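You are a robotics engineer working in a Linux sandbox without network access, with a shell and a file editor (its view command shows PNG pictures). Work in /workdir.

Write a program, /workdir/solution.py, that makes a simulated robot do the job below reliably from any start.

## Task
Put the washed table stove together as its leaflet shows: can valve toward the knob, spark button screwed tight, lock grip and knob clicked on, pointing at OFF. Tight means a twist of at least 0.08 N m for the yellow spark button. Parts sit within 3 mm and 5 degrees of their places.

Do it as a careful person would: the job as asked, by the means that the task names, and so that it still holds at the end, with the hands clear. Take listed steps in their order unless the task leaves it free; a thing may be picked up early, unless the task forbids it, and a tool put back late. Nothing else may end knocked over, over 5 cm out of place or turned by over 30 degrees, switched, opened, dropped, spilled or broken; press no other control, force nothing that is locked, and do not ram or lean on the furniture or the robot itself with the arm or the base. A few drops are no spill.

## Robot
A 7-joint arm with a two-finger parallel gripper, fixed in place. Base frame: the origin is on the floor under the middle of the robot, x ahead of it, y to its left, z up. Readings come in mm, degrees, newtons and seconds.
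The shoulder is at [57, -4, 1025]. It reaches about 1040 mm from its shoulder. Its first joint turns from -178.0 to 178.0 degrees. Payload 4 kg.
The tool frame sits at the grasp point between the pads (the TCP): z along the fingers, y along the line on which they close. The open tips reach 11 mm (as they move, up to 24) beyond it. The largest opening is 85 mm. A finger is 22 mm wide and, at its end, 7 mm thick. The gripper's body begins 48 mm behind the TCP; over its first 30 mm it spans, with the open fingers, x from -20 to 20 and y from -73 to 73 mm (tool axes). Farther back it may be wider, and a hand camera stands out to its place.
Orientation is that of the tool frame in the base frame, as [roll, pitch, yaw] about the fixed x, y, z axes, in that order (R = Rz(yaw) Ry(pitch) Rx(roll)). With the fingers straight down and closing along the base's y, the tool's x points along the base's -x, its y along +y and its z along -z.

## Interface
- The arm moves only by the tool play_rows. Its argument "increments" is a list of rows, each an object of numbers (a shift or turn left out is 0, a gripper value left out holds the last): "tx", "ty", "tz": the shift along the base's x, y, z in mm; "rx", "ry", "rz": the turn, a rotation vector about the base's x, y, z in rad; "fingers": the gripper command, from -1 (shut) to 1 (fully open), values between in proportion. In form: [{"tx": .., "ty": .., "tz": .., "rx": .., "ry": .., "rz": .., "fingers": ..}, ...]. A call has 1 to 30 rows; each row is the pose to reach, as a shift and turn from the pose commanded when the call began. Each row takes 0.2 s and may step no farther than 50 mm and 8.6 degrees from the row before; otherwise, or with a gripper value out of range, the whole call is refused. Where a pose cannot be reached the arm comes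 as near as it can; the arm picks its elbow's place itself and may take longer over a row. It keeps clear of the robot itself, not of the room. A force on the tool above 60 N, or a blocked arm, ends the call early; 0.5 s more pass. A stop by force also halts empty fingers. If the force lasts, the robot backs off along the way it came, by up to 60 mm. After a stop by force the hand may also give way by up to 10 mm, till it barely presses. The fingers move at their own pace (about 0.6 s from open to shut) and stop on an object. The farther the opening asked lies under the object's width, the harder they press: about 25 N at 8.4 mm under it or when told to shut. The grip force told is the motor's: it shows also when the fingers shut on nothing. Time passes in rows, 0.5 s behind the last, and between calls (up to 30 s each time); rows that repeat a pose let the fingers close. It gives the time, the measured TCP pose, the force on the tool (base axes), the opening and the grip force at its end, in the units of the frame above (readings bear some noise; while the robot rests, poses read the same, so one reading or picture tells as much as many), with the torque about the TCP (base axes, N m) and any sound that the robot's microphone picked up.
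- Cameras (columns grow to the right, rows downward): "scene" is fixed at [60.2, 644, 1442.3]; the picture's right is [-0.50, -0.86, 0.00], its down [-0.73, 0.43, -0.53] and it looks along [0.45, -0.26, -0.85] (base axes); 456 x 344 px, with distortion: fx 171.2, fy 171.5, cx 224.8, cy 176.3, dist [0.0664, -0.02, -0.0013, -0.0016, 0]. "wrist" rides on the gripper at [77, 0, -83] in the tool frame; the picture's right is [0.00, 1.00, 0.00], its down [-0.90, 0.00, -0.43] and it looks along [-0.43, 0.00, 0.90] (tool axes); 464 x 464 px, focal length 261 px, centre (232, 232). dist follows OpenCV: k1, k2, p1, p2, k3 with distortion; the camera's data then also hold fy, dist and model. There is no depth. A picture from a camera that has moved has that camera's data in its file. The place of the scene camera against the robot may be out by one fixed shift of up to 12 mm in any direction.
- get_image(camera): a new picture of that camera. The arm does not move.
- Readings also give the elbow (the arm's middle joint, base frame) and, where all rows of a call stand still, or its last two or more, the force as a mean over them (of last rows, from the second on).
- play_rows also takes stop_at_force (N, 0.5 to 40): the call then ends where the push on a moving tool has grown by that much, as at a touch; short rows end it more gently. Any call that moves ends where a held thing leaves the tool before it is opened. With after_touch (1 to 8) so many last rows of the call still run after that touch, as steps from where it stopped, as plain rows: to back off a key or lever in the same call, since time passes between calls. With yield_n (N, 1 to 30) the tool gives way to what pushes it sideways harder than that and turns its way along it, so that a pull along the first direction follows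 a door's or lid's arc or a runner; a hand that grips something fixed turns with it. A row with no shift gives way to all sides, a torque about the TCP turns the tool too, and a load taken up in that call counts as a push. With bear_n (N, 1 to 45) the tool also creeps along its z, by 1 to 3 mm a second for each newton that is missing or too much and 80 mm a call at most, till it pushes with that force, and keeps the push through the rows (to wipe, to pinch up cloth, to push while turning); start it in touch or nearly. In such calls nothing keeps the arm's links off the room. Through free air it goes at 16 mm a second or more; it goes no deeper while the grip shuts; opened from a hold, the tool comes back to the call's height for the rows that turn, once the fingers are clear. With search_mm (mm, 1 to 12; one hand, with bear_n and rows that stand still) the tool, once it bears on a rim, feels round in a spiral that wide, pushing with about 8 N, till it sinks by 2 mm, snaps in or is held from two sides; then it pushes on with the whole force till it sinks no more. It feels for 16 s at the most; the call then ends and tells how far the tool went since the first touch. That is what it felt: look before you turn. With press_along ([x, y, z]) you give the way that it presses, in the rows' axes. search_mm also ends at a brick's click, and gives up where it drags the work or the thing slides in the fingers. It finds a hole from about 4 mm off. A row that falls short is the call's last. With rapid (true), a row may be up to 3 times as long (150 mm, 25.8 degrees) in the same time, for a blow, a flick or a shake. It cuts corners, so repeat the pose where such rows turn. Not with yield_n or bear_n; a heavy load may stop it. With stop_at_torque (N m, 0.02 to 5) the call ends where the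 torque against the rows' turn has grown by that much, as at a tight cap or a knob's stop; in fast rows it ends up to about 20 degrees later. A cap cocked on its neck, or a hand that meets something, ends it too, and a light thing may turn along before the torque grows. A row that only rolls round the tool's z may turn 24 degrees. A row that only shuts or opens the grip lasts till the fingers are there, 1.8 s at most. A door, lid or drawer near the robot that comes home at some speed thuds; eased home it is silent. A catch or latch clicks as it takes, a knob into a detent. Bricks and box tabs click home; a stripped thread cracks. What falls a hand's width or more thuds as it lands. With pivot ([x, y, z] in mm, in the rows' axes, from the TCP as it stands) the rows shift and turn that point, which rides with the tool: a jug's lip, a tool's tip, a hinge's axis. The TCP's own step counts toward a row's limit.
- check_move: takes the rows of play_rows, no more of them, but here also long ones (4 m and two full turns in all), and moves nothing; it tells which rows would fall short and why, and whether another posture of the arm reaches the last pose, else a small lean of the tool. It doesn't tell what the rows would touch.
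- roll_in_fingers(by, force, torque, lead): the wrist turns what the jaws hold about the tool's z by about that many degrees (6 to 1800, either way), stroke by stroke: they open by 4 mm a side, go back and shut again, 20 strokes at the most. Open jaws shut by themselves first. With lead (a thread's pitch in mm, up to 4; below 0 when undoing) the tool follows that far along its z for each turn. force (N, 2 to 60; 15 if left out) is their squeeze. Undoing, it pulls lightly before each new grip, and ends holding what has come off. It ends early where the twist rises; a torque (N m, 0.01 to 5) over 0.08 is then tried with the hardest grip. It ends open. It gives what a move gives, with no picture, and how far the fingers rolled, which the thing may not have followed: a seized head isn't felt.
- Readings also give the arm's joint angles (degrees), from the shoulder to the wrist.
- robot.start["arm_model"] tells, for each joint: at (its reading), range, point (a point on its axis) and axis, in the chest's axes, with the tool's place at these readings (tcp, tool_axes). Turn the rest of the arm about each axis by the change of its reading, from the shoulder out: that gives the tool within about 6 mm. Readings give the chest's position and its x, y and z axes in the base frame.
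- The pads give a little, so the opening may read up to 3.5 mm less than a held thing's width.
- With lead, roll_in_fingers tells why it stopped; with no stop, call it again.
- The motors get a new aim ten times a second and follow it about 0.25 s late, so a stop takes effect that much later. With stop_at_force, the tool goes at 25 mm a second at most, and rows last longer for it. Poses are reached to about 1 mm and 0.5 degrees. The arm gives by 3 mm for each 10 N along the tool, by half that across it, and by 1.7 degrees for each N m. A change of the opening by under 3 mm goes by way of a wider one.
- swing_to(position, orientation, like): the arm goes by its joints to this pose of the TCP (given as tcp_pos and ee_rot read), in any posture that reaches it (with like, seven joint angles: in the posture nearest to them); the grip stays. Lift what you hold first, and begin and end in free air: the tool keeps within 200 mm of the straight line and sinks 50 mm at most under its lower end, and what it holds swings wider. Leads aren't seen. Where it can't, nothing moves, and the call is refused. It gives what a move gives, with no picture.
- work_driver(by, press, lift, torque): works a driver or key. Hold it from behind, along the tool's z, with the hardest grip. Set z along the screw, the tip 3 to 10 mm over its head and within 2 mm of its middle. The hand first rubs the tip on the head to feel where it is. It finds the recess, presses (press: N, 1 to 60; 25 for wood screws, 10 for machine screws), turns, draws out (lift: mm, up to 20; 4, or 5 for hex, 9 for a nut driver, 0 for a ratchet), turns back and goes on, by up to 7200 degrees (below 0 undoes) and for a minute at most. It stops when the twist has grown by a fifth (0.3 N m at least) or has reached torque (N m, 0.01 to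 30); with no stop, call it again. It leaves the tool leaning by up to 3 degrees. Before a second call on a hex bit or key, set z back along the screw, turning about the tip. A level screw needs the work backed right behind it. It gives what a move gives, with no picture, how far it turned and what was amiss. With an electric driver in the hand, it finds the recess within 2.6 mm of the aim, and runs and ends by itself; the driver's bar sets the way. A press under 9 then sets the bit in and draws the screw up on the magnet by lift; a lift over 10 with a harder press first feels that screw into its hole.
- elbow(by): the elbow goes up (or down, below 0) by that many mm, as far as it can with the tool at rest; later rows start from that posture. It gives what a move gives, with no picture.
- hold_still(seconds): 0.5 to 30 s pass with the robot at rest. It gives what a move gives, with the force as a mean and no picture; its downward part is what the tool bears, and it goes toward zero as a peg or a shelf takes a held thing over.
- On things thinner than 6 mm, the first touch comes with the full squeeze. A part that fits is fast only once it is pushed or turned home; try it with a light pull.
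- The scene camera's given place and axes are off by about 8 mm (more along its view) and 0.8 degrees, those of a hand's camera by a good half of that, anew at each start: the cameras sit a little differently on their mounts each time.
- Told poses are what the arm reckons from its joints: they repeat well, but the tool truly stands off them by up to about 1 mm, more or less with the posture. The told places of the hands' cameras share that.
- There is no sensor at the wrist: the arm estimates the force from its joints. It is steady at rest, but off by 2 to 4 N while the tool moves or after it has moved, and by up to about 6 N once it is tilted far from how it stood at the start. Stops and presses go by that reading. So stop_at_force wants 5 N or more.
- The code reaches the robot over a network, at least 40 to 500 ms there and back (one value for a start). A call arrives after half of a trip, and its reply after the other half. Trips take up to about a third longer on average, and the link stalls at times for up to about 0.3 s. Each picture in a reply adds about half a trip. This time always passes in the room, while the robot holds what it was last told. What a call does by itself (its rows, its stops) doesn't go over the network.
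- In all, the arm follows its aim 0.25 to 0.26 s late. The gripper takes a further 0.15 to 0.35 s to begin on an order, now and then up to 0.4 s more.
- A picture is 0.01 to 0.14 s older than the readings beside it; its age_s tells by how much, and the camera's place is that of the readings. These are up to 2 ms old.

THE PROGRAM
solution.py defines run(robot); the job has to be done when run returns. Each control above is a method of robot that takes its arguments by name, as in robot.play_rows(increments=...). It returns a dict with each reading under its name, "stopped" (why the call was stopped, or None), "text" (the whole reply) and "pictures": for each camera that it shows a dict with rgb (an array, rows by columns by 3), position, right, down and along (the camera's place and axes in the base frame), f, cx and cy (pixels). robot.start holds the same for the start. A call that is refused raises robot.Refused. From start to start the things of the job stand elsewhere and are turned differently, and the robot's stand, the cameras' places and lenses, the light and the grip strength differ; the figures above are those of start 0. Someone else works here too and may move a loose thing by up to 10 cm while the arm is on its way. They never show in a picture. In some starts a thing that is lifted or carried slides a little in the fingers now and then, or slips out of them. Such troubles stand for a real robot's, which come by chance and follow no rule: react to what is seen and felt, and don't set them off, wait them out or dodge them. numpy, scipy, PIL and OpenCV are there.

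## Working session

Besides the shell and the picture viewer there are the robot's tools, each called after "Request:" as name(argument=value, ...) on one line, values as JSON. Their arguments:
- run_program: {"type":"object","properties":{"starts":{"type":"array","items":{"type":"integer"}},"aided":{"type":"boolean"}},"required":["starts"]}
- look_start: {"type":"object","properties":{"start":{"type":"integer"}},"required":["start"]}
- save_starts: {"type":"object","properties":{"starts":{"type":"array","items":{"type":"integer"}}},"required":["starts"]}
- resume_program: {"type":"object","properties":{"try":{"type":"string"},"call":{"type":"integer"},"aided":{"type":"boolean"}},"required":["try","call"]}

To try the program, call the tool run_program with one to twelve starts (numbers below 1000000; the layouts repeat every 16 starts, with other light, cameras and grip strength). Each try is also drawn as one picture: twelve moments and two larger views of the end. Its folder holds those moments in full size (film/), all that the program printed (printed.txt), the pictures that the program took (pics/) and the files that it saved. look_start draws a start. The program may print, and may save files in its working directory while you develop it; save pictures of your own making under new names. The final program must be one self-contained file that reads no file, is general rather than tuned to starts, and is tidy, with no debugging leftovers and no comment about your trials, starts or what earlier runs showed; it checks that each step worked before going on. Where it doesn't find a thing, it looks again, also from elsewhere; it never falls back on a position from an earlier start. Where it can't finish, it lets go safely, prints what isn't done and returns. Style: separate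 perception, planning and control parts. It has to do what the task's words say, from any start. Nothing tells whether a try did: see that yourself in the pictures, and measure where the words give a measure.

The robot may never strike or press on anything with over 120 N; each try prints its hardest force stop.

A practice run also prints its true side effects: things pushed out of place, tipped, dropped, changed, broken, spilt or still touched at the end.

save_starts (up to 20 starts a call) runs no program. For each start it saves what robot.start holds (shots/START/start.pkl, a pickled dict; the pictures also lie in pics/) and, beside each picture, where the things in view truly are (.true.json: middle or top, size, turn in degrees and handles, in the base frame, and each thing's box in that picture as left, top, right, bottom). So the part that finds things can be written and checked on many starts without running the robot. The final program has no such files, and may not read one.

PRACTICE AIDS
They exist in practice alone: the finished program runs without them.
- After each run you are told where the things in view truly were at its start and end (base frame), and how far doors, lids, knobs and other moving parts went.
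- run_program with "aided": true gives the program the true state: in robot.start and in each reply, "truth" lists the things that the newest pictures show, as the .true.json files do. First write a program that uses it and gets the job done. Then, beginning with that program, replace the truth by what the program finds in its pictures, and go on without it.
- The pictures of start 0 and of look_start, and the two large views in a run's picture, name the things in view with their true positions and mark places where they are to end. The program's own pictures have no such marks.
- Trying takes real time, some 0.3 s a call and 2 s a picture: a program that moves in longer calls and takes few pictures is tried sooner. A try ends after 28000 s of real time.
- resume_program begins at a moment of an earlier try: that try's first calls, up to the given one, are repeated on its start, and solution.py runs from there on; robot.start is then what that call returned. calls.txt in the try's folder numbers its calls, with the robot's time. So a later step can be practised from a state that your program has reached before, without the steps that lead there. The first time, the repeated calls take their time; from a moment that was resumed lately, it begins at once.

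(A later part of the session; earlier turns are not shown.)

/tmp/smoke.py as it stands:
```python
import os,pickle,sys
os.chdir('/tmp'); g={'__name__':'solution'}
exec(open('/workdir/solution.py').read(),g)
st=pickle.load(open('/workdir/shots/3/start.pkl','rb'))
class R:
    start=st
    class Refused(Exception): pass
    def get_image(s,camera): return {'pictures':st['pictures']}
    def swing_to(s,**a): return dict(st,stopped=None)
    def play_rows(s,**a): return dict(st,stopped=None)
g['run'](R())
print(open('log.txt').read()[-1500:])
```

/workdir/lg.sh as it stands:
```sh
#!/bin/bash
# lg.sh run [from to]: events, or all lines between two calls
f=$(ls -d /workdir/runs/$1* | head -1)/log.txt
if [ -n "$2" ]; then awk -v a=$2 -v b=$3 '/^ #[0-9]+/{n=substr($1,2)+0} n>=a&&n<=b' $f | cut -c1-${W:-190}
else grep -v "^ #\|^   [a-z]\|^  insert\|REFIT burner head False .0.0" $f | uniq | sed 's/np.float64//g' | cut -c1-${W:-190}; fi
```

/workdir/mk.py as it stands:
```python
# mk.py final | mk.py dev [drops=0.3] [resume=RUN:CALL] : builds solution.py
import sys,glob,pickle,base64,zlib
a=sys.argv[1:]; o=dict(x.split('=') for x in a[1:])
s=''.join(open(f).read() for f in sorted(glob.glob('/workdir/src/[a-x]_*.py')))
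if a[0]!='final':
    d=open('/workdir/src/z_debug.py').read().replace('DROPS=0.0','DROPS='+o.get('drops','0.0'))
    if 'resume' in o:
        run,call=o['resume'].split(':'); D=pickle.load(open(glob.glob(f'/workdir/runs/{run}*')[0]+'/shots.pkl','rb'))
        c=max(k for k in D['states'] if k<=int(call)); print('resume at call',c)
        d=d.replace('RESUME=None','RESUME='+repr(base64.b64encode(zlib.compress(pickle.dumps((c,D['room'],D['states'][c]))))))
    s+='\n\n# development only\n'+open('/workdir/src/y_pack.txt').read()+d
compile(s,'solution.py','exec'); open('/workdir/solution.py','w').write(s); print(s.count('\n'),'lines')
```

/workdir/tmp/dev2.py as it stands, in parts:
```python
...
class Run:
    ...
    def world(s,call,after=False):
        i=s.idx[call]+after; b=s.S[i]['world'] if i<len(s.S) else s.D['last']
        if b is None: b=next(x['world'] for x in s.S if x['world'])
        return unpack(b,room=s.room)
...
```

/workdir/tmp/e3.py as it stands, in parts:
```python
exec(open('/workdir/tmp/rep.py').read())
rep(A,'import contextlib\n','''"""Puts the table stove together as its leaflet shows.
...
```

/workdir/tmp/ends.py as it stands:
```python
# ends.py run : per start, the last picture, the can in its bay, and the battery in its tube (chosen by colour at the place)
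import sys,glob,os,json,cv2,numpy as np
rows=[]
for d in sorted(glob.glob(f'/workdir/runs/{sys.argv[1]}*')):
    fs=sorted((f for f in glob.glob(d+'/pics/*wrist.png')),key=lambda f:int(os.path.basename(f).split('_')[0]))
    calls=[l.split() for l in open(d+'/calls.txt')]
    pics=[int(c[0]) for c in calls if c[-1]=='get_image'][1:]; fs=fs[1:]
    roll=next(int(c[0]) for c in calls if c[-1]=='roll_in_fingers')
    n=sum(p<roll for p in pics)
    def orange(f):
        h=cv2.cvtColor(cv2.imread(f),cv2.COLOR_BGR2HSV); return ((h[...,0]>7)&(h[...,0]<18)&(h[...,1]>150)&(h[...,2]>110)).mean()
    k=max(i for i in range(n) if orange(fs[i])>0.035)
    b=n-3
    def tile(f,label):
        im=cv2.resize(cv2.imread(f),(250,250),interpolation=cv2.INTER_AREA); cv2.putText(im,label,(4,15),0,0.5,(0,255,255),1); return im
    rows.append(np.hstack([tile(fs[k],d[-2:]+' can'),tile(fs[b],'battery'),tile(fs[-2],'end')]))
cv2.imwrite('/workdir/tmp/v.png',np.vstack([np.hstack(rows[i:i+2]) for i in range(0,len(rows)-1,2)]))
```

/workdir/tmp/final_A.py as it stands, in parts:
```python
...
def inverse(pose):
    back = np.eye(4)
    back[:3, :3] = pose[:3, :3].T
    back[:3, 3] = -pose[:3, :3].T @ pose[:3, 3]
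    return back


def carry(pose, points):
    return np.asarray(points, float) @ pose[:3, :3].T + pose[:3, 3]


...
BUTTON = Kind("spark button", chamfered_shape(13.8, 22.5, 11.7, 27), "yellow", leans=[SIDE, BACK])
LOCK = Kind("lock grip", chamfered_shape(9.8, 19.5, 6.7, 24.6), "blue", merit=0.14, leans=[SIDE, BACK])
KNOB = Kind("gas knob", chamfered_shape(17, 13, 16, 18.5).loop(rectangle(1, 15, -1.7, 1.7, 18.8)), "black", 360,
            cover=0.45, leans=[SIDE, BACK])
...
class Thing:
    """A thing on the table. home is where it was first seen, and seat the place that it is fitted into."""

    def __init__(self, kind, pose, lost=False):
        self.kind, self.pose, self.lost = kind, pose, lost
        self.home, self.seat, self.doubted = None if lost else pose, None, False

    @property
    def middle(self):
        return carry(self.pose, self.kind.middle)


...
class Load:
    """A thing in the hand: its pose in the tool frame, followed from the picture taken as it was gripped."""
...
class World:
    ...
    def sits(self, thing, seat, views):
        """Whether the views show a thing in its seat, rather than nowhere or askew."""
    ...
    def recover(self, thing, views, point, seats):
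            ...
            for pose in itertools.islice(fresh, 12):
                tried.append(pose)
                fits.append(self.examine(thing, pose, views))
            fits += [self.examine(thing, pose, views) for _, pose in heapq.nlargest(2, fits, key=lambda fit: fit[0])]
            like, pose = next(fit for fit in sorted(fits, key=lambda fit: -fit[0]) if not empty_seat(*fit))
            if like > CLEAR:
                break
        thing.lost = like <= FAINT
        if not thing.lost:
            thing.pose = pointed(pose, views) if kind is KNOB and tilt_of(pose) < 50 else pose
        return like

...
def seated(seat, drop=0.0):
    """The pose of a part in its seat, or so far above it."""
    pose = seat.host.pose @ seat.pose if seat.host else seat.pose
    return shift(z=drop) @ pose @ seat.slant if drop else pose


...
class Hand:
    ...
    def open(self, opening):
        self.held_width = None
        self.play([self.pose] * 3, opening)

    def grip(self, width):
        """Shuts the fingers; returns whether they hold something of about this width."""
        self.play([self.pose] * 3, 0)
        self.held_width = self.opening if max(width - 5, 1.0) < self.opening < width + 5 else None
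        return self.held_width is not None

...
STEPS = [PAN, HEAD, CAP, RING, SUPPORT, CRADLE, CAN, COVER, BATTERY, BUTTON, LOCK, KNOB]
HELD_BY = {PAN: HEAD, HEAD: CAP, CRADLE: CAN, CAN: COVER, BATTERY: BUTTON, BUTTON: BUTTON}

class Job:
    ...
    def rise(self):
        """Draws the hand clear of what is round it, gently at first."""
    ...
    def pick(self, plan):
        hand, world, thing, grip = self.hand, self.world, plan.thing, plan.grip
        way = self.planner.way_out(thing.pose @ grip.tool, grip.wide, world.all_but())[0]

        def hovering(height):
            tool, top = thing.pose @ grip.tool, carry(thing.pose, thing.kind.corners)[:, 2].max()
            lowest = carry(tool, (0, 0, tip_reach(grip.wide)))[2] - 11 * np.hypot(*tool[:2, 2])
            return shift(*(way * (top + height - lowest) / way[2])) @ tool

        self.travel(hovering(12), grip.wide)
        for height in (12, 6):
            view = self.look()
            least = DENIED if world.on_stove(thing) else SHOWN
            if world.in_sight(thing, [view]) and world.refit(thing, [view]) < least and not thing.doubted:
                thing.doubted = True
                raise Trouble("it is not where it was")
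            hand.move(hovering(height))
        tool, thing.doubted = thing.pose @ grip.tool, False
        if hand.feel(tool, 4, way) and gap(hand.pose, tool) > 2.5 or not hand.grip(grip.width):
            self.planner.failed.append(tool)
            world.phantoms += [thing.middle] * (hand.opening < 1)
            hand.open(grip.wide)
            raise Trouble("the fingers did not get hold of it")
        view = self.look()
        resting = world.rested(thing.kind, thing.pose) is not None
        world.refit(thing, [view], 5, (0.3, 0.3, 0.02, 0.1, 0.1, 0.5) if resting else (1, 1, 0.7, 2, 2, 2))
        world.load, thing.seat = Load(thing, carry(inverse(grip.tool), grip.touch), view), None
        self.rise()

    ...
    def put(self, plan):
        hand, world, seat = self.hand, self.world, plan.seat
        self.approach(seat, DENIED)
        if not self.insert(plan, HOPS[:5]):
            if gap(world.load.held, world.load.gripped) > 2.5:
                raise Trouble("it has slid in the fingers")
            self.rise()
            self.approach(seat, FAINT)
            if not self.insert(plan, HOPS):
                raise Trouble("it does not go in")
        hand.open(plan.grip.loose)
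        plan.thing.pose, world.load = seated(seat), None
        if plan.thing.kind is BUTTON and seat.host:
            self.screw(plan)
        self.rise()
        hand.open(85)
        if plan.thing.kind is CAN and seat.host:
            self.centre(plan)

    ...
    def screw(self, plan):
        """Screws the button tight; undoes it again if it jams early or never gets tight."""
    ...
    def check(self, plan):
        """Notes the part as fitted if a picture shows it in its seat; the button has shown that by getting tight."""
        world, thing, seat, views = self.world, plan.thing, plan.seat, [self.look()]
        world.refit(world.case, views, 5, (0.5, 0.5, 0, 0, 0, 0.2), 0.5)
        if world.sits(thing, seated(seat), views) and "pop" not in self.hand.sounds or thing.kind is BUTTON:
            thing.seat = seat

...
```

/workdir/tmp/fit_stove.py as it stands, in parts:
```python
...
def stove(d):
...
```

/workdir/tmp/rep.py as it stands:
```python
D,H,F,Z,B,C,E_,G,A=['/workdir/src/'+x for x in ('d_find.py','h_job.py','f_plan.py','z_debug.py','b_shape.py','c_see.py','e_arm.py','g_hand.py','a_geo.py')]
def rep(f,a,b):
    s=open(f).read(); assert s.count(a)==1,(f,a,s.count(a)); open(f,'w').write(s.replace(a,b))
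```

```bash
cd /workdir && python - <<'E'
exec(open('/workdir/tmp/rep.py').read())
rep(D,'''    """A thing on the table. home is where it was first seen, and seat the place that it is fitted into."""
''','''    """A thing on the table. home is where it was first seen, and seat the place that it is fitted into.

    fast is whether the hand has brought it home, with the click or the twist that it may need.
    """
''')
rep(D,'''        self.home, self.seat, self.doubted = None if lost else pose, None, False
''','''        self.home, self.seat, self.fast, self.doubted = None if lost else pose, None, False, False
''')
rep(H,'''HELD_BY = {''','''FASTENED = (BUTTON, LOCK, KNOB)
HELD_BY = {''')
rep(H,'''            if not thing.lost:
                thing.seat = next(''','''            if not thing.lost and (thing.fast or thing.kind not in FASTENED):
                thing.seat = next(''')
rep(H,'''        world.load, thing.seat = Load(thing, carry(inverse(grip.tool), grip.touch), view), None
''','''        world.load, thing.seat, thing.fast = Load(thing, carry(inverse(grip.tool), grip.touch), view), None, False
''')
rep(H,'''            self.screw(plan)
        self.rise()
''','''            self.screw(plan)
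        plan.thing.fast = seat.host is not None
        self.rise()
''')
rep(H,'''        if world.sits(thing, seated(seat), views) and "pop" not in self.hand.sounds or thing.kind is BUTTON:
''','''        if "pop" in self.hand.sounds and thing.kind in (LOCK, KNOB):
            thing.fast = False
        elif world.sits(thing, seated(seat), views) or thing.kind is BUTTON:
''')
E
python mk.py dev drops=0.12 && python /tmp/smoke.py | tail -5
```

```text
2345 lines
 #151 play_21 t=0 z=1032.2 F=[0. 0. 0.] w=85.3/0.1 q3=2 q7=122  {'arm_model': "{'at': [60.24, 24.18, 2.36, 78.07, -0.99, 77.75, 122.13], 'range': [[-175.0, 175.0], [-126.0, 126.0], [-175.0, 175.0], [2.0, 145.0], [-175.0, 175.0], [-117.0, 117.0], [-175.0, 175.0]], 'point': [[60.0"}
drip pan: the arm fell short
FAILED the drip pan could not be fitted
end: cpu 43 wall 26 rss 330
```

Request:
run_program(starts=[92,93,94,95,96,97,98,99,100,101], aided=true)

```text
start 92: the program ran to its end; ended at 811 s after 454 calls; force stops 0; side effects: none; picture: runs/024_start92/film.png
truly, at the start (base frame, mm): red stove case middle [402.0, 563.0, 777.0], turned -47.0 degrees; steel drip pan middle [230.0, 789.0, 749.0], turned -47.0 degrees; grey burner head middle [44.0, 682.0, 762.0], turned -30.0 degrees; brass burner cap middle [182.0, 462.0, 748.0], turned -90.0 degrees; black wind ring middle [153.0, 618.0, 753.0], turned 43.0 degrees; pot support middle [263.0, 437.0, 764.0], turned 5.0 degrees; pot support middle [261.0, 358.0, 764.0], turned -65.0 degrees; pot support middle [481.0, 208.0, 764.0], turned 24.0 degrees; pot support middle [228.0, 510.0, 764.0], turned 144.0 degrees; grey can cradle middle [574.0, 439.0, 754.0], turned -45.0 degrees; orange gas can middle [458.0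, 304.0, 805.0], turned 149.0 degrees; black can cover middle [714.0, 332.0, 762.0], turned 31.0 degrees; green battery middle [570.0, 226.0, 765.0], turned 122.0 degrees; gas knob middle [349.0, 274.0, 749.0], turned -148.0 degrees; blue lock grip middle [562.0, 309.0, 752.0], turned -130.0 degrees; yellow spark button middle [635.0, 185.0, 753.0], turned -130.0 degrees
truly, at the end (base frame, mm): red stove case middle [402.0, 563.0, 777.0], turned -47.0 degrees; steel drip pan middle [375.0, 609.0, 807.0], turned -47.0 degrees; grey burner head middle [376.0, 610.0, 815.0], turned -165.0 degrees; brass burner cap middle [376.0, 611.0, 834.0], turned -90.0 degrees; black wind ring middle [374.0, 609.0, 815.0], turned -152.0 degrees; pot support middle [308.0, 612.0, 826.0], turned 178.0 degrees; pot support middle [442.0, 608.0, 826.0], turned -2.0 degrees; pot support middle [372.0, 542.0, 826.0], turned -92.0 degrees; pot support middle [377.0, 677.0, 826.0], turned 89.0 degrees; black can cover middle [489.0, 517.0, 816.0], turned 133.0 degrees; gas knob middle [431.0, 426.0, 808.0], turned -47.0 degrees; blue lock grip middle [335.0, 498.0, 811.0], turned 139.0 degrees; yellow spark button middle [390.0, 467.0, 812.0], turned -126.0 degrees; stove leaflet middle [586.0, 723.0, 873.0], turned -44.0 degrees
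#311 FORCED DROP can cover end
#313 can cover: it slipped out of the fingers
#454 end: cpu 60 wall 1101 rss 332

start 93: the program ran to its end; ended at 1404 s after 649 calls; force stops 0; side effects: none; picture: runs/024_start93/film.png
truly, at the start (base frame, mm): red stove case middle [407.0, 624.0, 777.0], turned -39.0 degrees; steel drip pan middle [217.0, 847.0, 749.0], turned -53.0 degrees; grey burner head middle [35.0, 723.0, 757.0], turned 130.0 degrees; brass burner cap middle [165.0, 513.0, 748.0], turned -106.0 degrees; black wind ring middle [124.0, 662.0, 753.0], turned -44.0 degrees; pot support middle [247.0, 544.0, 764.0], turned 17.0 degrees; pot support middle [350.0, 422.0, 764.0], turned 21.0 degrees; pot support middle [269.0, 448.0, 764.0], turned -89.0 degrees; pot support middle [500.0, 217.0, 764.0], turned -85.0 degrees; grey can cradle middle [594.0, 488.0, 754.0], turned -47.0 degrees; orange gas can middle [492.0, 336.0, 805.0], turned -90.0 degrees; black can cover middle [771.0, 456.0, 762.0], turned 79.0 degrees; green battery middle [540.0, 171.0, 765.0], turned 131.0 degrees; gas knob middle [391.0, 353.0, 749.0], turned -28.0 degrees; blue lock grip middle [638.0, 314.0, 752.0], turned 124.0 degrees; yellow spark button middle [424.0, 267.0, 753.0], turned -6.0 degrees
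truly, at the end (base frame, mm): red stove case middle [407.0, 624.0, 777.0], turned -39.0 degrees; steel drip pan middle [373.0, 666.0, 807.0], turned -129.0 degrees; grey burner head middle [374.0, 666.0, 815.0], turned 167.0 degrees; brass burner cap middle [375.0, 667.0, 834.0], turned -1.0 degrees; black wind ring middle [374.0, 665.0, 815.0], turned -177.0 degrees; pot support middle [306.0, 659.0, 826.0], turned -174.0 degrees; pot support middle [380.0, 598.0, 826.0], turned -84.0 degrees; pot support middle [440.0, 673.0, 826.0], turned 6.0 degrees; pot support middle [366.0, 733.0, 826.0], turned 96.0 degrees; black can cover middle [499.0, 590.0, 816.0], turned 141.0 degrees; gas knob middle [455.0, 492.0, 808.0], turned -39.0 degrees; blue lock grip middle [350.0, 550.0, 811.0], turned -86.0 degrees; yellow spark button middle [409.0, 527.0, 812.0], turned -38.0 degrees; stove leaflet middle [561.0, 854.0, 873.0], turned -53.0 degrees
#186 FORCED DROP pot support start
#188 pot support: it slipped out of the fingers
#294 FORCED DROP pot support end
#296 pot support: it slipped out of the fingers
#515 FORCED DROP spark button end
#517 spark button: it slipped out of the fingers
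#582 lock grip: it is not where it was
#649 end: cpu 404 wall 2097 rss 524

start 94: the program ran to its end; ended at 807 s after 419 calls; force stops 0; side effects: none; picture: runs/024_start94/film.png
truly, at the start (base frame, mm): red stove case middle [287.0, 587.0, 777.0], turned -47.0 degrees; steel drip pan middle [88.0, 806.0, 749.0], turned -112.0 degrees; grey burner head middle [-120.0, 686.0, 757.0], turned -47.0 degrees; brass burner cap middle [65.0, 492.0, 748.0], turned -56.0 degrees; black wind ring middle [24.0, 592.0, 753.0], turned 57.0 degrees; pot support middle [244.0, 362.0, 764.0], turned -167.0 degrees; pot support middle [141.0, 526.0, 764.0], turned -51.0 degrees; pot support middle [188.0, 465.0, 764.0], turned -60.0 degrees; pot support middle [432.0, 253.0, 764.0], turned 90.0 degrees; grey can cradle middle [496.0, 476.0, 754.0], turned -46.0 degrees; orange gas can middle [384.0, 356.0, 805.0], turned -56.0 degrees; black can cover middle [575.0, 331.0, 762.0], turned 161.0 degrees; green battery middle [374.0, 183.0, 765.0], turned 177.0 degrees; gas knob middle [293.0, 301.0, 749.0], turned -91.0 degrees; blue lock grip middle [457.0, 198.0, 752.0], turned 101.0 degrees; yellow spark button middle [414.0, 154.0, 753.0], turned 164.0 degrees
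truly, at the end (base frame, mm): red stove case middle [287.0, 587.0, 777.0], turned -47.0 degrees; steel drip pan middle [261.0, 634.0, 807.0], turned -137.0 degrees; grey burner head middle [261.0, 634.0, 815.0], turned -47.0 degrees; brass burner cap middle [260.0, 635.0, 834.0], turned -55.0 degrees; black wind ring middle [261.0, 634.0, 815.0], turned -93.0 degrees; pot support middle [194.0, 636.0, 826.0], turned 178.0 degrees; pot support middle [259.0, 567.0, 826.0], turned -92.0 degrees; pot support middle [327.0, 632.0, 826.0], turned -2.0 degrees; pot support middle [263.0, 701.0, 826.0], turned 88.0 degrees; black can cover middle [374.0, 541.0, 816.0], turned 133.0 degrees; gas knob middle [316.0, 450.0, 808.0], turned -48.0 degrees; blue lock grip middle [220.0, 523.0, 811.0], turned 87.0 degrees; yellow spark button middle [275.0, 491.0, 812.0], turned -179.0 degrees; stove leaflet middle [477.0, 794.0, 873.0], turned -44.0 degrees
#153 FORCED DROP pot support start
#155 pot support: it slipped out of the fingers
#273 FORCED DROP gas can mid
#275 gas can: it slipped out of the fingers
#419 end: cpu 65 wall 1061 rss 338

start 95: the program ran to its end; ended at 909 s after 452 calls; force stops 0; side effects: none; picture: runs/024_start95/film.png
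truly, at the start (base frame, mm): red stove case middle [451.0, 513.0, 777.0], turned -40.0 degrees; steel drip pan middle [261.0, 733.0, 749.0], turned 46.0 degrees; grey burner head middle [112.0, 682.0, 757.0], turned -27.0 degrees; brass burner cap middle [365.0, 301.0, 748.0], turned 13.0 degrees; black wind ring middle [174.0, 561.0, 753.0], turned 81.0 degrees; pot support middle [86.0, 508.0, 764.0], turned -50.0 degrees; pot support middle [203.0, 441.0, 764.0], turned 0.0 degrees; pot support middle [331.0, 361.0, 764.0], turned -127.0 degrees; pot support middle [497.0, 143.0, 764.0], turned -129.0 degrees; grey can cradle middle [617.0, 373.0, 754.0], turned -45.0 degrees; orange gas can middle [498.0, 259.0, 805.0], turned 31.0 degrees; black can cover middle [680.0, 235.0, 762.0], turned -159.0 degrees; green battery middle [580.0, 132.0, 765.0], turned 137.0 degrees; gas knob middle [441.0, 168.0, 749.0], turned -124.0 degrees; blue lock grip middle [590.0, 175.0, 752.0], turned 29.0 degrees; yellow spark button middle [588.0, 61.0, 753.0], turned -126.0 degrees
truly, at the end (base frame, mm): red stove case middle [451.0, 512.0, 777.0], turned -40.0 degrees; steel drip pan middle [419.0, 557.0, 807.0], turned 140.0 degrees; grey burner head middle [419.0, 557.0, 815.0], turned -112.0 degrees; brass burner cap middle [419.0, 556.0, 834.0], turned -170.0 degrees; black wind ring middle [419.0, 558.0, 815.0], turned 156.0 degrees; pot support middle [425.0, 491.0, 826.0], turned -85.0 degrees; pot support middle [487.0, 564.0, 826.0], turned 5.0 degrees; pot support middle [353.0, 552.0, 826.0], turned -175.0 degrees; pot support middle [414.0, 625.0, 826.0], turned 95.0 degrees; black can cover middle [542.0, 477.0, 816.0], turned 140.0 degrees; gas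 knob middle [496.0, 380.0, 808.0], turned -40.0 degrees; blue lock grip middle [392.0, 440.0, 811.0], turned -60.0 degrees; yellow spark button middle [450.0, 416.0, 812.0], turned -126.0 degrees; stove leaflet middle [572.0, 771.0, 873.0], turned -38.0 degrees; stained membrane filter middle [739.0, 117.0, 816.0], turned -45.0 degrees
#93 FORCED DROP burner cap start
#95 burner cap: it slipped out of the fingers
#286 gas can: it is not where it was
#452 end: cpu 66 wall 1148 rss 367

start 96: the program ran to its end; ended at 2041 s after 788 calls; force stops 0; side effects: none; picture: runs/024_start96/film.png
truly, at the start (base frame, mm): red stove case middle [446.0, 595.0, 777.0], turned -48.0 degrees; steel drip pan middle [260.0, 789.0, 749.0], turned -39.0 degrees; grey burner head middle [73.0, 751.0, 757.0], turned 56.0 degrees; brass burner cap middle [216.0, 549.0, 748.0], turned -147.0 degrees; black wind ring middle [161.0, 624.0, 753.0], turned -45.0 degrees; pot support middle [115.0, 555.0, 764.0], turned 137.0 degrees; pot support middle [412.0, 385.0, 764.0], turned 33.0 degrees; pot support middle [262.0, 479.0, 764.0], turned -30.0 degrees; pot support middle [398.0, 287.0, 764.0], turned -142.0 degrees; grey can cradle middle [625.0, 462.0, 754.0], turned -49.0 degrees; orange gas can middle [475.0, 329.0, 805.0], turned -149.0 degrees; black can cover middle [774.0, 379.0, 762.0], turned 92.0 degrees; green battery middle [301.0, 382.0, 765.0], turned 35.0 degrees; gas knob middle [438.0, 211.0, 749.0], turned 173.0 degrees; blue lock grip middle [611.0, 258.0, 752.0], turned -21.0 degrees; yellow spark button middle [536.0, 402.0, 753.0], turned -59.0 degrees
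truly, at the end (base frame, mm): red stove case middle [446.0, 595.0, 777.0], turned -48.0 degrees; steel drip pan middle [420.0, 640.0, 807.0], turned -48.0 degrees; grey burner head middle [421.0, 642.0, 815.0], turned -21.0 degrees; brass burner cap middle [421.0, 642.0, 834.0], turned 137.0 degrees; black wind ring middle [266.0, 615.0, 782.0], turned -82.0 degrees; pot support middle [486.0, 638.0, 826.0], turned -3.0 degrees; pot support middle [353.0, 644.0, 826.0], turned 177.0 degrees; pot support middle [423.0, 707.0, 826.0], turned 87.0 degrees; pot support middle [416.0, 574.0, 826.0], turned -93.0 degrees; black can cover middle [532.0, 548.0, 816.0], turned 132.0 degrees; gas knob middle [473.0, 457.0, 808.0], turned -49.0 degrees; blue lock grip middle [378.0, 530.0, 811.0], turned -146.0 degrees; yellow spark button middle [433.0, 499.0, 812.0], turned -57.0 degrees; stove leaflet middle [648.0, 726.0, 873.0], turned -48.0 degrees
#106 wind ring: it is not where it was
#127 FORCED DROP wind ring mid
#129 wind ring: it slipped out of the fingers
#290 FAILED the wind ring could not be fitted
#346 pot support: it has slid in the fingers
#381 FORCED DROP pot support start
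#383 pot support: it slipped out of the fingers
#679 lock grip: it slipped out of the fingers
#788 end: cpu 733 wall 2988 rss 344

start 97: the program ran to its end; ended at 2009 s after 746 calls; force stops 0; side effects: none; picture: runs/024_start97/film.png
truly, at the start (base frame, mm): red stove case middle [320.0, 587.0, 777.0], turned -44.0 degrees; steel drip pan middle [102.0, 811.0, 749.0], turned -44.0 degrees; grey burner head middle [-46.0, 756.0, 757.0], turned -1.0 degrees; brass burner cap middle [98.0, 509.0, 748.0], turned 43.0 degrees; black wind ring middle [2.0, 607.0, 753.0], turned -48.0 degrees; pot support middle [-136.0, 647.0, 764.0], turned -33.0 degrees; pot support middle [370.0, 286.0, 764.0], turned 84.0 degrees; pot support middle [319.0, 352.0, 764.0], turned -83.0 degrees; pot support middle [197.0, 416.0, 764.0], turned 116.0 degrees; grey can cradle middle [566.0, 463.0, 754.0], turned 137.0 degrees; orange gas can middle [483.0, 317.0, 805.0], turned -44.0 degrees; black can cover middle [673.0, 304.0, 762.0], turned -40.0 degrees; green battery middle [488.0, 167.0, 765.0], turned -118.0 degrees; gas knob middle [325.0, 229.0, 749.0], turned 122.0 degrees; blue lock grip middle [414.0, 141.0, 752.0], turned 173.0 degrees; yellow spark button middle [428.0, 260.0, 753.0], turned 178.0 degrees
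truly, at the end (base frame, mm): red stove case middle [320.0, 587.0, 777.0], turned -44.0 degrees; steel drip pan middle [290.0, 632.0, 807.0], turned -134.0 degrees; grey burner head middle [291.0, 633.0, 815.0], turned 46.0 degrees; brass burner cap middle [292.0, 633.0, 834.0], turned -155.0 degrees; black wind ring middle [289.0, 633.0, 815.0], turned 117.0 degrees; pot support middle [291.0, 565.0, 826.0], turned -89.0 degrees; pot support middle [222.0, 631.0, 826.0], turned -179.0 degrees; pot support middle [288.0, 700.0, 826.0], turned 91.0 degrees; pot support middle [356.0, 634.0, 826.0], turned 1.0 degrees; black can cover middle [409.0, 547.0, 816.0], turned -44.0 degrees; gas knob middle [347.0, 474.0, 815.0], turned -29.0 degrees; blue lock grip middle [257.0, 518.0, 811.0], turned 173.0 degrees; yellow spark button middle [313.0, 491.0, 812.0], turned 179.0 degrees; stained membrane filter middle [598.0, 187.0, 816.0], turned -45.0 degrees; stove leaflet middle [485.0, 797.0, 873.0], turned -52.0 degrees; thumb nut middle [658.0, 134.0, 914.0], turned -45.0 degrees
#43 FORCED DROP drip pan end
#45 drip pan: it slipped out of the fingers
#291 can cover: it slipped out of the fingers
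#419 FORCED DROP gas knob end
#421 gas knob: it slipped out of the fingers
#746 FAILED the gas knob could not be fitted
#746 end: cpu 920 wall 3015 rss 366

start 98: the program ran to its end; ended at 1788 s after 834 calls; force stops 0; side effects: none; picture: runs/024_start98/film.png
truly, at the start (base frame, mm): red stove case middle [341.0, 558.0, 777.0], turned -48.0 degrees; steel drip pan middle [166.0, 752.0, 749.0], turned -49.0 degrees; grey burner head middle [-78.0, 651.0, 757.0], turned 98.0 degrees; brass burner cap middle [196.0, 465.0, 748.0], turned -31.0 degrees; black wind ring middle [30.0, 566.0, 753.0], turned -176.0 degrees; pot support middle [218.0, 360.0, 764.0], turned -126.0 degrees; pot support middle [154.0, 532.0, 764.0], turned 165.0 degrees; pot support middle [288.0, 364.0, 764.0], turned -160.0 degrees; pot support middle [325.0, 254.0, 764.0], turned 53.0 degrees; grey can cradle middle [509.0, 413.0, 754.0], turned -53.0 degrees; orange gas can middle [430.0, 282.0, 805.0], turned -103.0 degrees; black can cover middle [704.0, 389.0, 762.0], turned -77.0 degrees; green battery middle [484.0, 119.0, 765.0], turned 98.0 degrees; gas knob middle [392.0, 185.0, 749.0], turned 52.0 degrees; blue lock grip middle [506.0, 155.0, 752.0], turned -152.0 degrees; yellow spark button middle [422.0, 127.0, 753.0], turned 123.0 degrees
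truly, at the end (base frame, mm): red stove case middle [341.0, 558.0, 777.0], turned -48.0 degrees; steel drip pan middle [315.0, 606.0, 807.0], turned 131.0 degrees; grey burner head middle [316.0, 606.0, 815.0], turned 97.0 degrees; brass burner cap middle [316.0, 606.0, 834.0], turned -32.0 degrees; black wind ring middle [316.0, 605.0, 815.0], turned 110.0 degrees; pot support middle [320.0, 673.0, 826.0], turned 86.0 degrees; pot support middle [311.0, 539.0, 826.0], turned -94.0 degrees; pot support middle [382.0, 602.0, 826.0], turned -4.0 degrees; pot support middle [248.0, 611.0, 826.0], turned 177.0 degrees; black can cover middle [426.0, 511.0, 816.0], turned -48.0 degrees; gas knob middle [367.0, 421.0, 808.0], turned -48.0 degrees; blue lock grip middle [272.0, 495.0, 811.0], turned 119.0 degrees; yellow spark button middle [327.0, 463.0, 812.0], turned 100.0 degrees; stove leaflet middle [540.0, 726.0, 873.0], turned -52.0 degrees
#44 drip pan: it slipped out of the fingers
#137 FORCED DROP wind ring start
#139 wind ring: it slipped out of the fingers
#154 wind ring: it is not where it was
#202 FORCED DROP pot support mid
#204 pot support: it slipped out of the fingers
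#346 pot support: the arm fell short
#370 pot support: the arm fell short
#392 pot support: the arm fell short
#414 pot support: the arm fell short
#437 pot support: the arm fell short
#601 FORCED DROP can cover end
#603 can cover: it slipped out of the fingers
#745 gas knob: it has slid in the fingers
#802 end: cpu 201 wall 2185 rss 339

start 99: the program ran to its end; ended at 2042 s after 800 calls; force stops 0; side effects: st knob on the floor; picture: runs/024_start99/film.png
truly, at the start (base frame, mm): red stove case middle [450.0, 584.0, 777.0], turned -44.0 degrees; steel drip pan middle [316.0, 839.0, 749.0], turned 130.0 degrees; grey burner head middle [45.0, 672.0, 757.0], turned 50.0 degrees; brass burner cap middle [245.0, 522.0, 748.0], turned -15.0 degrees; black wind ring middle [220.0, 681.0, 753.0], turned -65.0 degrees; pot support middle [212.0, 462.0, 764.0], turned -61.0 degrees; pot support middle [128.0, 557.0, 764.0], turned -78.0 degrees; pot support middle [382.0, 385.0, 764.0], turned 150.0 degrees; pot support middle [469.0, 336.0, 764.0], turned -134.0 degrees; grey can cradle middle [642.0, 423.0, 754.0], turned -44.0 degrees; orange gas can middle [550.0, 319.0, 805.0], turned 79.0 degrees; black can cover middle [764.0, 359.0, 762.0], turned -60.0 degrees; green battery middle [416.0, 250.0, 765.0], turned 20.0 degrees; gas knob middle [474.0, 266.0, 749.0], turned -130.0 degrees; blue lock grip middle [638.0, 230.0, 752.0], turned -90.0 degrees; yellow spark button middle [494.0, 191.0, 753.0], turned -61.0 degrees
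truly, at the end (base frame, mm): red stove case middle [450.0, 584.0, 777.0], turned -44.0 degrees; steel drip pan middle [422.0, 630.0, 807.0], turned 136.0 degrees; grey burner head middle [421.0, 630.0, 815.0], turned -73.0 degrees; brass burner cap middle [421.0, 630.0, 834.0], turned -139.0 degrees; black wind ring middle [423.0, 629.0, 815.0], turned -24.0 degrees; pot support middle [489.0, 631.0, 826.0], turned 1.0 degrees; pot support middle [423.0, 563.0, 826.0], turned -89.0 degrees; pot support middle [421.0, 697.0, 826.0], turned 90.0 degrees; pot support middle [355.0, 629.0, 826.0], turned -179.0 degrees; black can cover middle [538.0, 543.0, 816.0], turned -44.0 degrees; blue lock grip middle [386.0, 516.0, 811.0], turned -180.0 degrees; yellow spark button middle [442.0, 488.0, 812.0], turned -59.0 degrees; stove leaflet middle [681.0, 730.0, 873.0], turned -53.0 degrees
#42 drip pan: it slipped out of the fingers
#64 FORCED DROP drip pan start
#66 drip pan: it slipped out of the fingers
#160 wind ring: it slipped out of the fingers
#180 FORCED DROP wind ring start
#182 wind ring: it slipped out of the fingers
#485 gas knob: it slipped out of the fingers
#800 FAILED the gas knob could not be fitted
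#800 end: cpu 733 wall 2802 rss 367

start 100: the program ran to its end; ended at 974 s after 483 calls; force stops 0; side effects: none; picture: runs/024_start100/film.png
truly, at the start (base frame, mm): red stove case middle [504.0, 512.0, 777.0], turned -48.0 degrees; steel drip pan middle [320.0, 712.0, 749.0], turned -46.0 degrees; grey burner head middle [150.0, 617.0, 762.0], turned 123.0 degrees; brass burner cap middle [189.0, 498.0, 748.0], turned -114.0 degrees; black wind ring middle [240.0, 578.0, 753.0], turned -45.0 degrees; pot support middle [341.0, 458.0, 764.0], turned 168.0 degrees; pot support middle [408.0, 340.0, 764.0], turned -155.0 degrees; pot support middle [290.0, 410.0, 764.0], turned -15.0 degrees; pot support middle [702.0, 115.0, 764.0], turned -34.0 degrees; grey can cradle middle [661.0, 361.0, 754.0], turned -52.0 degrees; orange gas can middle [499.0, 253.0, 805.0], turned 31.0 degrees; black can cover middle [778.0, 299.0, 762.0], turned -48.0 degrees; green battery middle [660.0, 224.0, 765.0], turned 51.0 degrees; gas knob middle [614.0, 118.0, 749.0], turned -115.0 degrees; blue lock grip middle [748.0, 148.0, 752.0], turned -120.0 degrees; yellow spark button middle [574.0, 184.0, 753.0], turned 134.0 degrees
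truly, at the end (base frame, mm): red stove case middle [504.0, 512.0, 777.0], turned -48.0 degrees; steel drip pan middle [479.0, 560.0, 807.0], turned 42.0 degrees; grey burner head middle [478.0, 559.0, 815.0], turned 17.0 degrees; brass burner cap middle [478.0, 560.0, 834.0], turned 96.0 degrees; black wind ring middle [478.0, 559.0, 815.0], turned 104.0 degrees; pot support middle [482.0, 627.0, 826.0], turned 88.0 degrees; pot support middle [412.0, 564.0, 826.0], turned 177.0 degrees; pot support middle [545.0, 556.0, 826.0], turned -2.0 degrees; pot support middle [475.0, 494.0, 826.0], turned -93.0 degrees; black can cover middle [590.0, 466.0, 816.0], turned -48.0 degrees; gas knob middle [532.0, 375.0, 808.0], turned -49.0 degrees; blue lock grip middle [437.0, 448.0, 811.0], turned 149.0 degrees; yellow spark button middle [491.0, 416.0, 812.0], turned 136.0 degrees; stove leaflet middle [672.0, 730.0, 873.0], turned -47.0 degrees
#45 drip pan: it slipped out of the fingers
#337 FORCED DROP battery mid
#339 battery: it slipped out of the fingers
#483 end: cpu 74 wall 1236 rss 362

start 101: the program ran to its end; ended at 2033 s after 773 calls; force stops 0; side effects: none; picture: runs/024_start101/film.png
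truly, at the start (base frame, mm): red stove case middle [500.0, 500.0, 777.0], turned -45.0 degrees; steel drip pan middle [324.0, 724.0, 749.0], turned -42.0 degrees; grey burner head middle [132.0, 665.0, 757.0], turned 50.0 degrees; brass burner cap middle [306.0, 429.0, 748.0], turned 56.0 degrees; black wind ring middle [214.0, 542.0, 753.0], turned -45.0 degrees; pot support middle [387.0, 399.0, 764.0], turned 140.0 degrees; pot support middle [279.0, 603.0, 764.0], turned 144.0 degrees; pot support middle [368.0, 356.0, 764.0], turned -54.0 degrees; pot support middle [725.0, 156.0, 764.0], turned -150.0 degrees; grey can cradle middle [691.0, 320.0, 754.0], turned -35.0 degrees; orange gas can middle [599.0, 238.0, 805.0], turned 42.0 degrees; black can cover middle [890.0, 374.0, 762.0], turned -86.0 degrees; green battery middle [485.0, 299.0, 765.0], turned -76.0 degrees; gas knob middle [588.0, 151.0, 749.0], turned -51.0 degrees; blue lock grip middle [649.0, 186.0, 752.0], turned -24.0 degrees; yellow spark button middle [640.0, 120.0, 753.0], turned -51.0 degrees
truly, at the end (base frame, mm): red stove case middle [500.0, 500.0, 777.0], turned -45.0 degrees; steel drip pan middle [471.0, 547.0, 807.0], turned -45.0 degrees; grey burner head middle [471.0, 546.0, 815.0], turned 107.0 degrees; brass burner cap middle [472.0, 546.0, 834.0], turned 100.0 degrees; black wind ring middle [472.0, 547.0, 815.0], turned 62.0 degrees; pot support middle [539.0, 546.0, 826.0], turned 0.0 degrees; pot support middle [407.0, 662.0, 746.0], turned -128.0 degrees; pot support middle [472.0, 613.0, 826.0], turned 90.0 degrees; pot support middle [405.0, 547.0, 826.0], turned 179.0 degrees; black can cover middle [589.0, 457.0, 816.0], turned -45.0 degrees; gas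 knob middle [534.0, 364.0, 808.0], turned -45.0 degrees; blue lock grip middle [436.0, 433.0, 811.0], turned -105.0 degrees; yellow spark button middle [491.0, 404.0, 812.0], turned -50.0 degrees; stove leaflet middle [679.0, 714.0, 873.0], turned -42.0 degrees; stained membrane filter middle [810.0, 117.0, 816.0], turned -45.0 degrees
#143 FORCED DROP pot support mid
#145 pot support: it slipped out of the fingers
#477 FAILED the pot support could not be fitted
#542 FORCED DROP can cover end
#544 can cover: it slipped out of the fingers
#664 FORCED DROP lock grip end
#666 lock grip: it slipped out of the fingers
#773 end: cpu 856 wall 3074 rss 336
```

```bash
cd /workdir
./lg.sh 024_start96 | awk '/FORCED DROP wind/{f=1} f{print} /FAILED/{exit}' | cut -c1-190 | head -24; echo ======; ./lg.sh 024_start97 | awk '/FORCED DROP gas knob/{f=1} f{print}' | cut -c1-190 | head -24
```

```text
FORCED DROP wind ring mid
wind ring: it slipped out of the fingers
  LET_GO #129
  REVIEW #132
   RECOVER wind ring 0.77 2s seats 1 [(0.77, 125), (0.77, 127), (0.77, 125), (0.76, 127), (0.66, 53), (0.65, 53)] at [-136.3, -118.9, 43.1] err [0.2, -0.2, -0.5] tilt 126.0/53
PLAN #138 pot support 35s cost 1.0 grip 0.0 w11.5/29.5 lean 0>0 tilt 0>0 drop 0 TO TABLE [-38.5, -214.3, 24.0]
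  REVIEW #164
   RECOVER pot support 0.8 7s seats 0 [(0.8, 1), (0.8, 1), (0.79, 1), (0.79, 1), (0.79, 1), (0.78, 1)] at [301.3, -199.0, 25.8] err [0.6, -1.0, 1.2] tilt 1.3/0
PLAN #171 wind ring 37s NONE
  REVIEW #171
   RECOVER wind ring 0.78 1s seats 1 [(0.78, 126), (0.77, 126), (0.23, 101), (0.21, 104), (0.19, 103), (0.12, 107)] at [-136.2, -118.8, 42.5] err [0.1, -0.3, -1.0] tilt 126.2/53
PLAN #178 wind ring 35s NONE
  REVIEW #178
   RECOVER wind ring 0.78 2s seats 1 [(0.78, 126), (0.78, 126), (0.26, 90), (0.25, 90), (0.24, 104), (0.22, 103)] at [-136.3, -118.8, 43.1] err [0.2, -0.2, -0.5] tilt 126.1/53
PLAN #186 wind ring 39s NONE
  REVIEW #186
   RECOVER wind ring 0.79 1s seats 1 [(0.79, 126), (0.79, 126), (0.21, 103), (0.21, 101), (0.2, 102), (0.12, 106)] at [-136.3, -118.9, 43.0] err [-0.0, -0.2, -0.6] tilt 126.0/53
PLAN #194 wind ring 36s NONE
  REVIEW #194
   RECOVER wind ring 0.78 2s seats 1 [(0.78, 126), (0.78, 126), (0.29, 90), (0.29, 90), (0.24, 103), (0.21, 77)] at [-136.3, -118.8, 42.6] err [-0.0, -0.3, -1.0] tilt 126.1/53
PLAN #202 wind ring 31s NONE
  REVIEW #202
   RECOVER wind ring 0.79 1s seats 1 [(0.79, 126), (0.79, 126), (0.29, 90), (0.29, 90), (0.27, 90), (0.16, 106)] at [-136.4, -118.7, 43.0] err [0.2, -0.2, -0.5] tilt 126.2/53
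PLAN #210 wind ring 30s NONE
======
FORCED DROP gas knob end
gas knob: it slipped out of the fingers
  LET_GO #421
  REVIEW #424
   RECOVER gas knob 0.46 4s seats 1 [(0.46, 106), (0.46, 106), (0.46, 106), (0.46, 106), (0.46, 106), (0.44, 106)] at [99.5, -65.5, 74.2] err [-1.1, -1.7, -1.5] tilt 106.9/85
   RECOVER gas knob 0.47 8s seats 1 [(0.47, 93), (0.47, 93), (0.47, 93), (0.47, 93), (0.45, 107), (0.45, 107)] at [98.5, -62.9, 74.9] err [-0.0, 0.8, -0.8] tilt 93.8/85
PLAN #440 gas knob 35s NONE
  REVIEW #440
   RECOVER gas knob 0.49 4s seats 1 [(0.49, 107), (0.49, 99), (0.49, 99), (0.49, 99), (0.49, 107), (0.49, 100)] at [99.4, -65.3, 74.3] err [-0.8, -1.6, -1.4] tilt 107.6/85
   RECOVER gas knob 0.47 7s seats 1 [(0.47, 102), (0.47, 102), (0.47, 102), (0.47, 102), (0.46, 107), (0.46, 107)] at [99.9, -66.5, 73.7] err [-1.3, -2.7, -2.0] tilt 102.6/85
PLAN #457 gas knob 31s NONE
  REVIEW #457
   RECOVER gas knob 0.52 4s seats 1 [(0.52, 84), (0.52, 84), (0.51, 84), (0.51, 84), (0.48, 99), (0.48, 99)] at [98.0, -62.7, 74.6] err [-0.2, 1.5, -1.1] tilt 84.1/85
   RECOVER gas knob 0.52 7s seats 1 [(0.52, 84), (0.51, 84), (0.51, 84), (0.51, 84), (0.51, 84), (0.51, 84)] at [98.3, -62.7, 74.5] err [-0.0, 1.3, -1.2] tilt 84.3/85
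PLAN #474 gas knob 28s NONE
  REVIEW #474
   RECOVER gas knob 0.54 4s seats 1 [(0.54, 84), (0.54, 84), (0.53, 84), (0.53, 84), (0.46, 98), (0.46, 98)] at [98.2, -62.8, 74.6] err [-0.2, 1.2, -1.1] tilt 84.8/85
   RECOVER gas knob 0.53 7s seats 1 [(0.53, 84), (0.53, 84), (0.53, 84), (0.53, 84), (0.46, 99), (0.46, 99)] at [98.3, -62.6, 74.7] err [-0.1, 1.2, -1.0] tilt 84.4/85
PLAN #491 gas knob 30s NONE
  REVIEW #491
   RECOVER gas knob 0.55 4s seats 1 [(0.55, 84), (0.55, 84), (0.55, 84), (0.55, 84), (0.46, 107), (0.46, 107)] at [98.2, -62.7, 74.4] err [-0.2, 1.2, -1.3] tilt 84.7/85
   RECOVER gas knob 0.54 7s seats 1 [(0.54, 84), (0.54, 84), (0.54, 84), (0.53, 84), (0.46, 99), (0.46, 99)] at [98.2, -62.7, 74.5] err [-0.1, 1.2, -1.2] tilt 84.6/85
PLAN #508 gas knob 33s NONE
  REVIEW #508
```

```bash
cd /workdir && ./lg.sh 024_start101 | awk '/FORCED DROP pot/{f=1} f{print} /FAILED/{exit}' | grep -v "REVIEW\|REFIT\|SITS\|INSERT" | cut -c1-190 | head -22; echo ======; ./lg.sh 024_start99 | awk '/PLAN.*gas knob/{f=1} f{print}' | cut -c1-190 | head -8; W=150 ./lg.sh 024_start99 481 486; echo =====;  W=150 ./lg.sh 024_start98 338 347 | grep -v pic; grep "PLAN #3[0-9][0-9]\|PLAN #4[0-6]" runs/024_start98/log.txt | cut -c1-150
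```

```text
FORCED DROP pot support mid
pot support: it slipped out of the fingers
  LET_GO #145
   RECOVER pot support 0.9 7s seats 4 [(0.9, 90), (0.9, 90), (0.9, 90), (0.9, 90), (0.9, 90), (0.9, 90)] at [-180.9, 48.3, 6.0] err [-0.5, 1.4, -0.4] tilt 90.0/90
PLAN #158 pot support 1s cost 0.4 grip 0.1 w11.5/29.5 lean 15>15 tilt 0>0 drop 0  [9.3, -195.0, 24.0]
PLAN #184 pot support 1s cost 0.2 grip 0.1 w11.5/29.5 lean 15>15 tilt 0>0 drop 0  [-7.9, -151.4, 24.0]
PLAN #210 pot support 0s cost 0.6 grip 0.0 w11.5/29.5 lean 0>0 tilt 0>0 drop 0  [402.1, -83.3, 24.0]
PLAN #234 pot support 19s NONE
   RECOVER pot support 0.92 6s seats 1 [(0.92, 90), (0.92, 90), (0.92, 90), (0.92, 90), (0.92, 90), (0.92, 90)] at [-181.1, 48.5, 6.0] err [-0.6, 1.5, -0.4] tilt 90.0/90
PLAN #242 pot support 22s NONE
   RECOVER pot support 0.92 8s seats 1 [(0.92, 90), (0.92, 90), (0.92, 90), (0.92, 90), (0.92, 90), (0.92, 90)] at [-181.0, 48.6, 6.0] err [-0.5, 1.4, -0.4] tilt 90.0/90
PLAN #251 pot support 22s NONE
   RECOVER pot support 0.92 7s seats 1 [(0.92, 90), (0.92, 90), (0.92, 90), (0.92, 90), (0.92, 90), (0.92, 90)] at [-181.0, 48.6, 6.0] err [-0.5, 1.5, -0.4] tilt 90.0/90
PLAN #260 pot support 23s NONE
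   RECOVER pot support 0.92 7s seats 1 [(0.92, 90), (0.92, 90), (0.92, 90), (0.92, 90), (0.92, 90), (0.92, 90)] at [-181.0, 48.6, 6.0] err [-0.5, 1.4, -0.4] tilt 90.0/90
PLAN #269 pot support 19s NONE
   RECOVER pot support 0.93 6s seats 1 [(0.93, 90), (0.93, 90), (0.93, 90), (0.93, 90), (0.93, 90), (0.93, 90)] at [-181.0, 48.6, 6.0] err [-0.7, 1.3, -0.4] tilt 90.0/90
PLAN #278 pot support 18s NONE
   RECOVER pot support 0.94 7s seats 1 [(0.94, 90), (0.94, 90), (0.94, 90), (0.94, 90), (0.94, 90), (0.94, 90)] at [-181.0, 48.7, 6.0] err [-0.3, 1.4, -0.4] tilt 90.0/90
PLAN #287 pot support 19s NONE
   RECOVER pot support 0.89 6s seats 1 [(0.89, 90), (0.88, 90), (0.88, 90), (0.88, 90), (0.88, 90), (0.88, 90)] at [-181.0, 48.6, 6.0] err [-0.5, 1.5, -0.4] tilt 90.0/90
PLAN #296 pot support 17s NONE
======
PLAN #472 gas knob 0s cost 0.0 grip 0.0 w34/52 lean 0>0 tilt 0>0 drop 0  [241.1, -209.5, 9.2]
gas knob: it slipped out of the fingers
  LET_GO #485
  REVIEW #488
   RECOVER gas knob 0.39 4s seats 1 [(0.39, 65), (0.38, 86), (0.37, 86), (0.37, 86), (0.36, 65), (0.35, 114)] at [127.7, -81.5, 125.7] err [-10.0, 1.7, 848.1] tilt 0.3/85
  SEEK #495
  REVIEW #495
   RECOVER gas knob 0.0 4s seats 1 [(-0.01, 44), (-0.02, 104), (-0.04, 103), (-0.04, 161), (-0.06, 122), (-0.06, 118)] at [127.6, -81.6, 125.7] err [-10.0, 1.7, 848.1] tilt 0.3/85
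 #481 play_3 t=948 z=767.0 F=[0.5 1.2 0.8] w=34.0/34.6 q3=2 q7=-70  
 #482 pic
   refit gas knob 0.49 [0.58, 0.52] [-0.2, 0.5, -0.0, -0.0, -0.0, 0.0] err [-0.2, -0.4, -1.3] tilt 0.0/0
 #483 play_4 t=951 z=783.1 F=[-0.1  1.4 -0.1] w=34.0/34.5 q3=2 q7=-70  
 #484 play_2 t=952 z=791.3 F=[ 0.   1.3 -0.1] w=34.0/34.0 q3=2 q7=-70  
 #485 play_14 t=955 z=883.4 F=[-1.2  1.3 -0.4] w=0.0/28.2 q3=-19 q7=-15 stopped in row 13: the held thing left the tool; the commanded pose is {'heard
gas knob: it slipped out of the fingers
  LET_GO #485
 #486 play_3 t=957 z=883.5 F=[-0.6  1.2 -0.6] w=38.9/0.0 q3=-19 q7=-15  {'heard': 'thud'}
=====
 #338 swing t=673 z=956.2 F=[-0.2  1.4 -3.7] w=85.3/0.0 q3=-16 q7=-8  
 #339 swing t=674 z=955.7 F=[-0.6  1.4 -2.4] w=85.3/0.0 q3=-2 q7=-1  
 #341 play_7 t=677 z=938.4 F=[-2.2  0.9 -1.8] w=85.3/0.0 q3=-13 q7=31  
   follow stove case True [0.84, 1.0] [0.84, 1.0] [0.2, -0.1, 0.0, 0.0, 0.0, -0.0] err [0.2, -0.6, 2.8] tilt 0.0/0
   RECOVER pot support 0.88 7s seats 1 [(0.88, 90), (0.88, 90), (0.88, 90), (0.88, 90), (0.88, 90), (0.88, 90)] at [-123.3, -225.8, 29.0] err [0.6, -1
   refit pot support 0.82 [0.82, 1.0] [0.0, -0.0, 0.0, -0.0, -0.0, 0.0] err [0.6, -1.2, -0.1] tilt 90.0/90
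PLAN #342 pot support 0s cost 2.3 grip 0.2 w11.5/29.5 lean 70>20 tilt 90>0 drop 0  [-123.3, -225.8, 29.0]
 #343 play_30 t=691 z=936.2 F=[ 1.3  3.1 -4.2] w=29.7/0.1 q3=-20 q7=147  
 #344 play_16 t=699 z=918.7 F=[ 1.1  1.4 -4.2] w=29.7/0.0 q3=70 q7=117  {'out of reach, approached as far as the arm can': "row 14 (row 14: the arm wo
 REFUSED swing_to it found no way there; nothing moved [165.7, 66.4, 69.6, 141.1, 164.0, 28.9, 116.9] {'position': [73.9, 482.1, 918.8], 'orientation'
 #345 play_2 t=700 z=918.7 F=[ 1.8  1.6 -3.9] w=29.7/0.0 q3=70 q7=117  {'out of reach, approached as far as the arm can': "row 1 (row 1: the arm would
 REFUSED swing_to it found no way there; nothing moved [165.6, 66.4, 69.6, 141.1, 164.0, 28.9, 116.9] {'position': [73.9, 482.1, 918.8], 'orientation'
 #346 play_2 t=701 z=918.7 F=[ 1.8  1.4 -3.8] w=29.7/0.0 q3=70 q7=117  {'out of reach, approached as far as the arm can': "row 1 (row 1: the arm would
pot support: the arm fell short
  LET_GO #346
 #347 play_3 t=703 z=918.7 F=[ 1.7  1.3 -4. ] w=29.7/0.1 q3=70 q7=117  
PLAN #309 pot support 6s cost 6.7 grip 1.5 w47.7/65.7 lean 50>40 tilt 90>90 drop 0 TO TABLE [25.5, -217.3, 6.0]
PLAN #342 pot support 0s cost 2.3 grip 0.2 w11.5/29.5 lean 70>20 tilt 90>0 drop 0  [-123.3, -225.8, 29.0]
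PLAN #366 pot support 0s cost 2.3 grip 0.2 w11.5/29.5 lean 70>20 tilt 90>0 drop 0  [-123.4, -225.9, 29.0]
PLAN #388 pot support 0s cost 2.3 grip 0.2 w11.5/29.5 lean 70>20 tilt 90>0 drop 0  [-123.3, -225.8, 29.0]
PLAN #410 pot support 0s cost 2.3 grip 0.2 w11.5/29.5 lean 70>20 tilt 90>0 drop 0  [-123.4, -225.7, 29.0]
PLAN #433 pot support 0s cost 2.3 grip 0.2 w11.5/29.5 lean 70>20 tilt 90>0 drop 0  [-123.5, -225.7, 29.0]
PLAN #455 pot support 8s cost 3.9 grip 0.8 w11.5/29.5 lean 10>10 tilt 90>90 drop 0 TO TABLE [-123.4, -225.8, 29.0]
```

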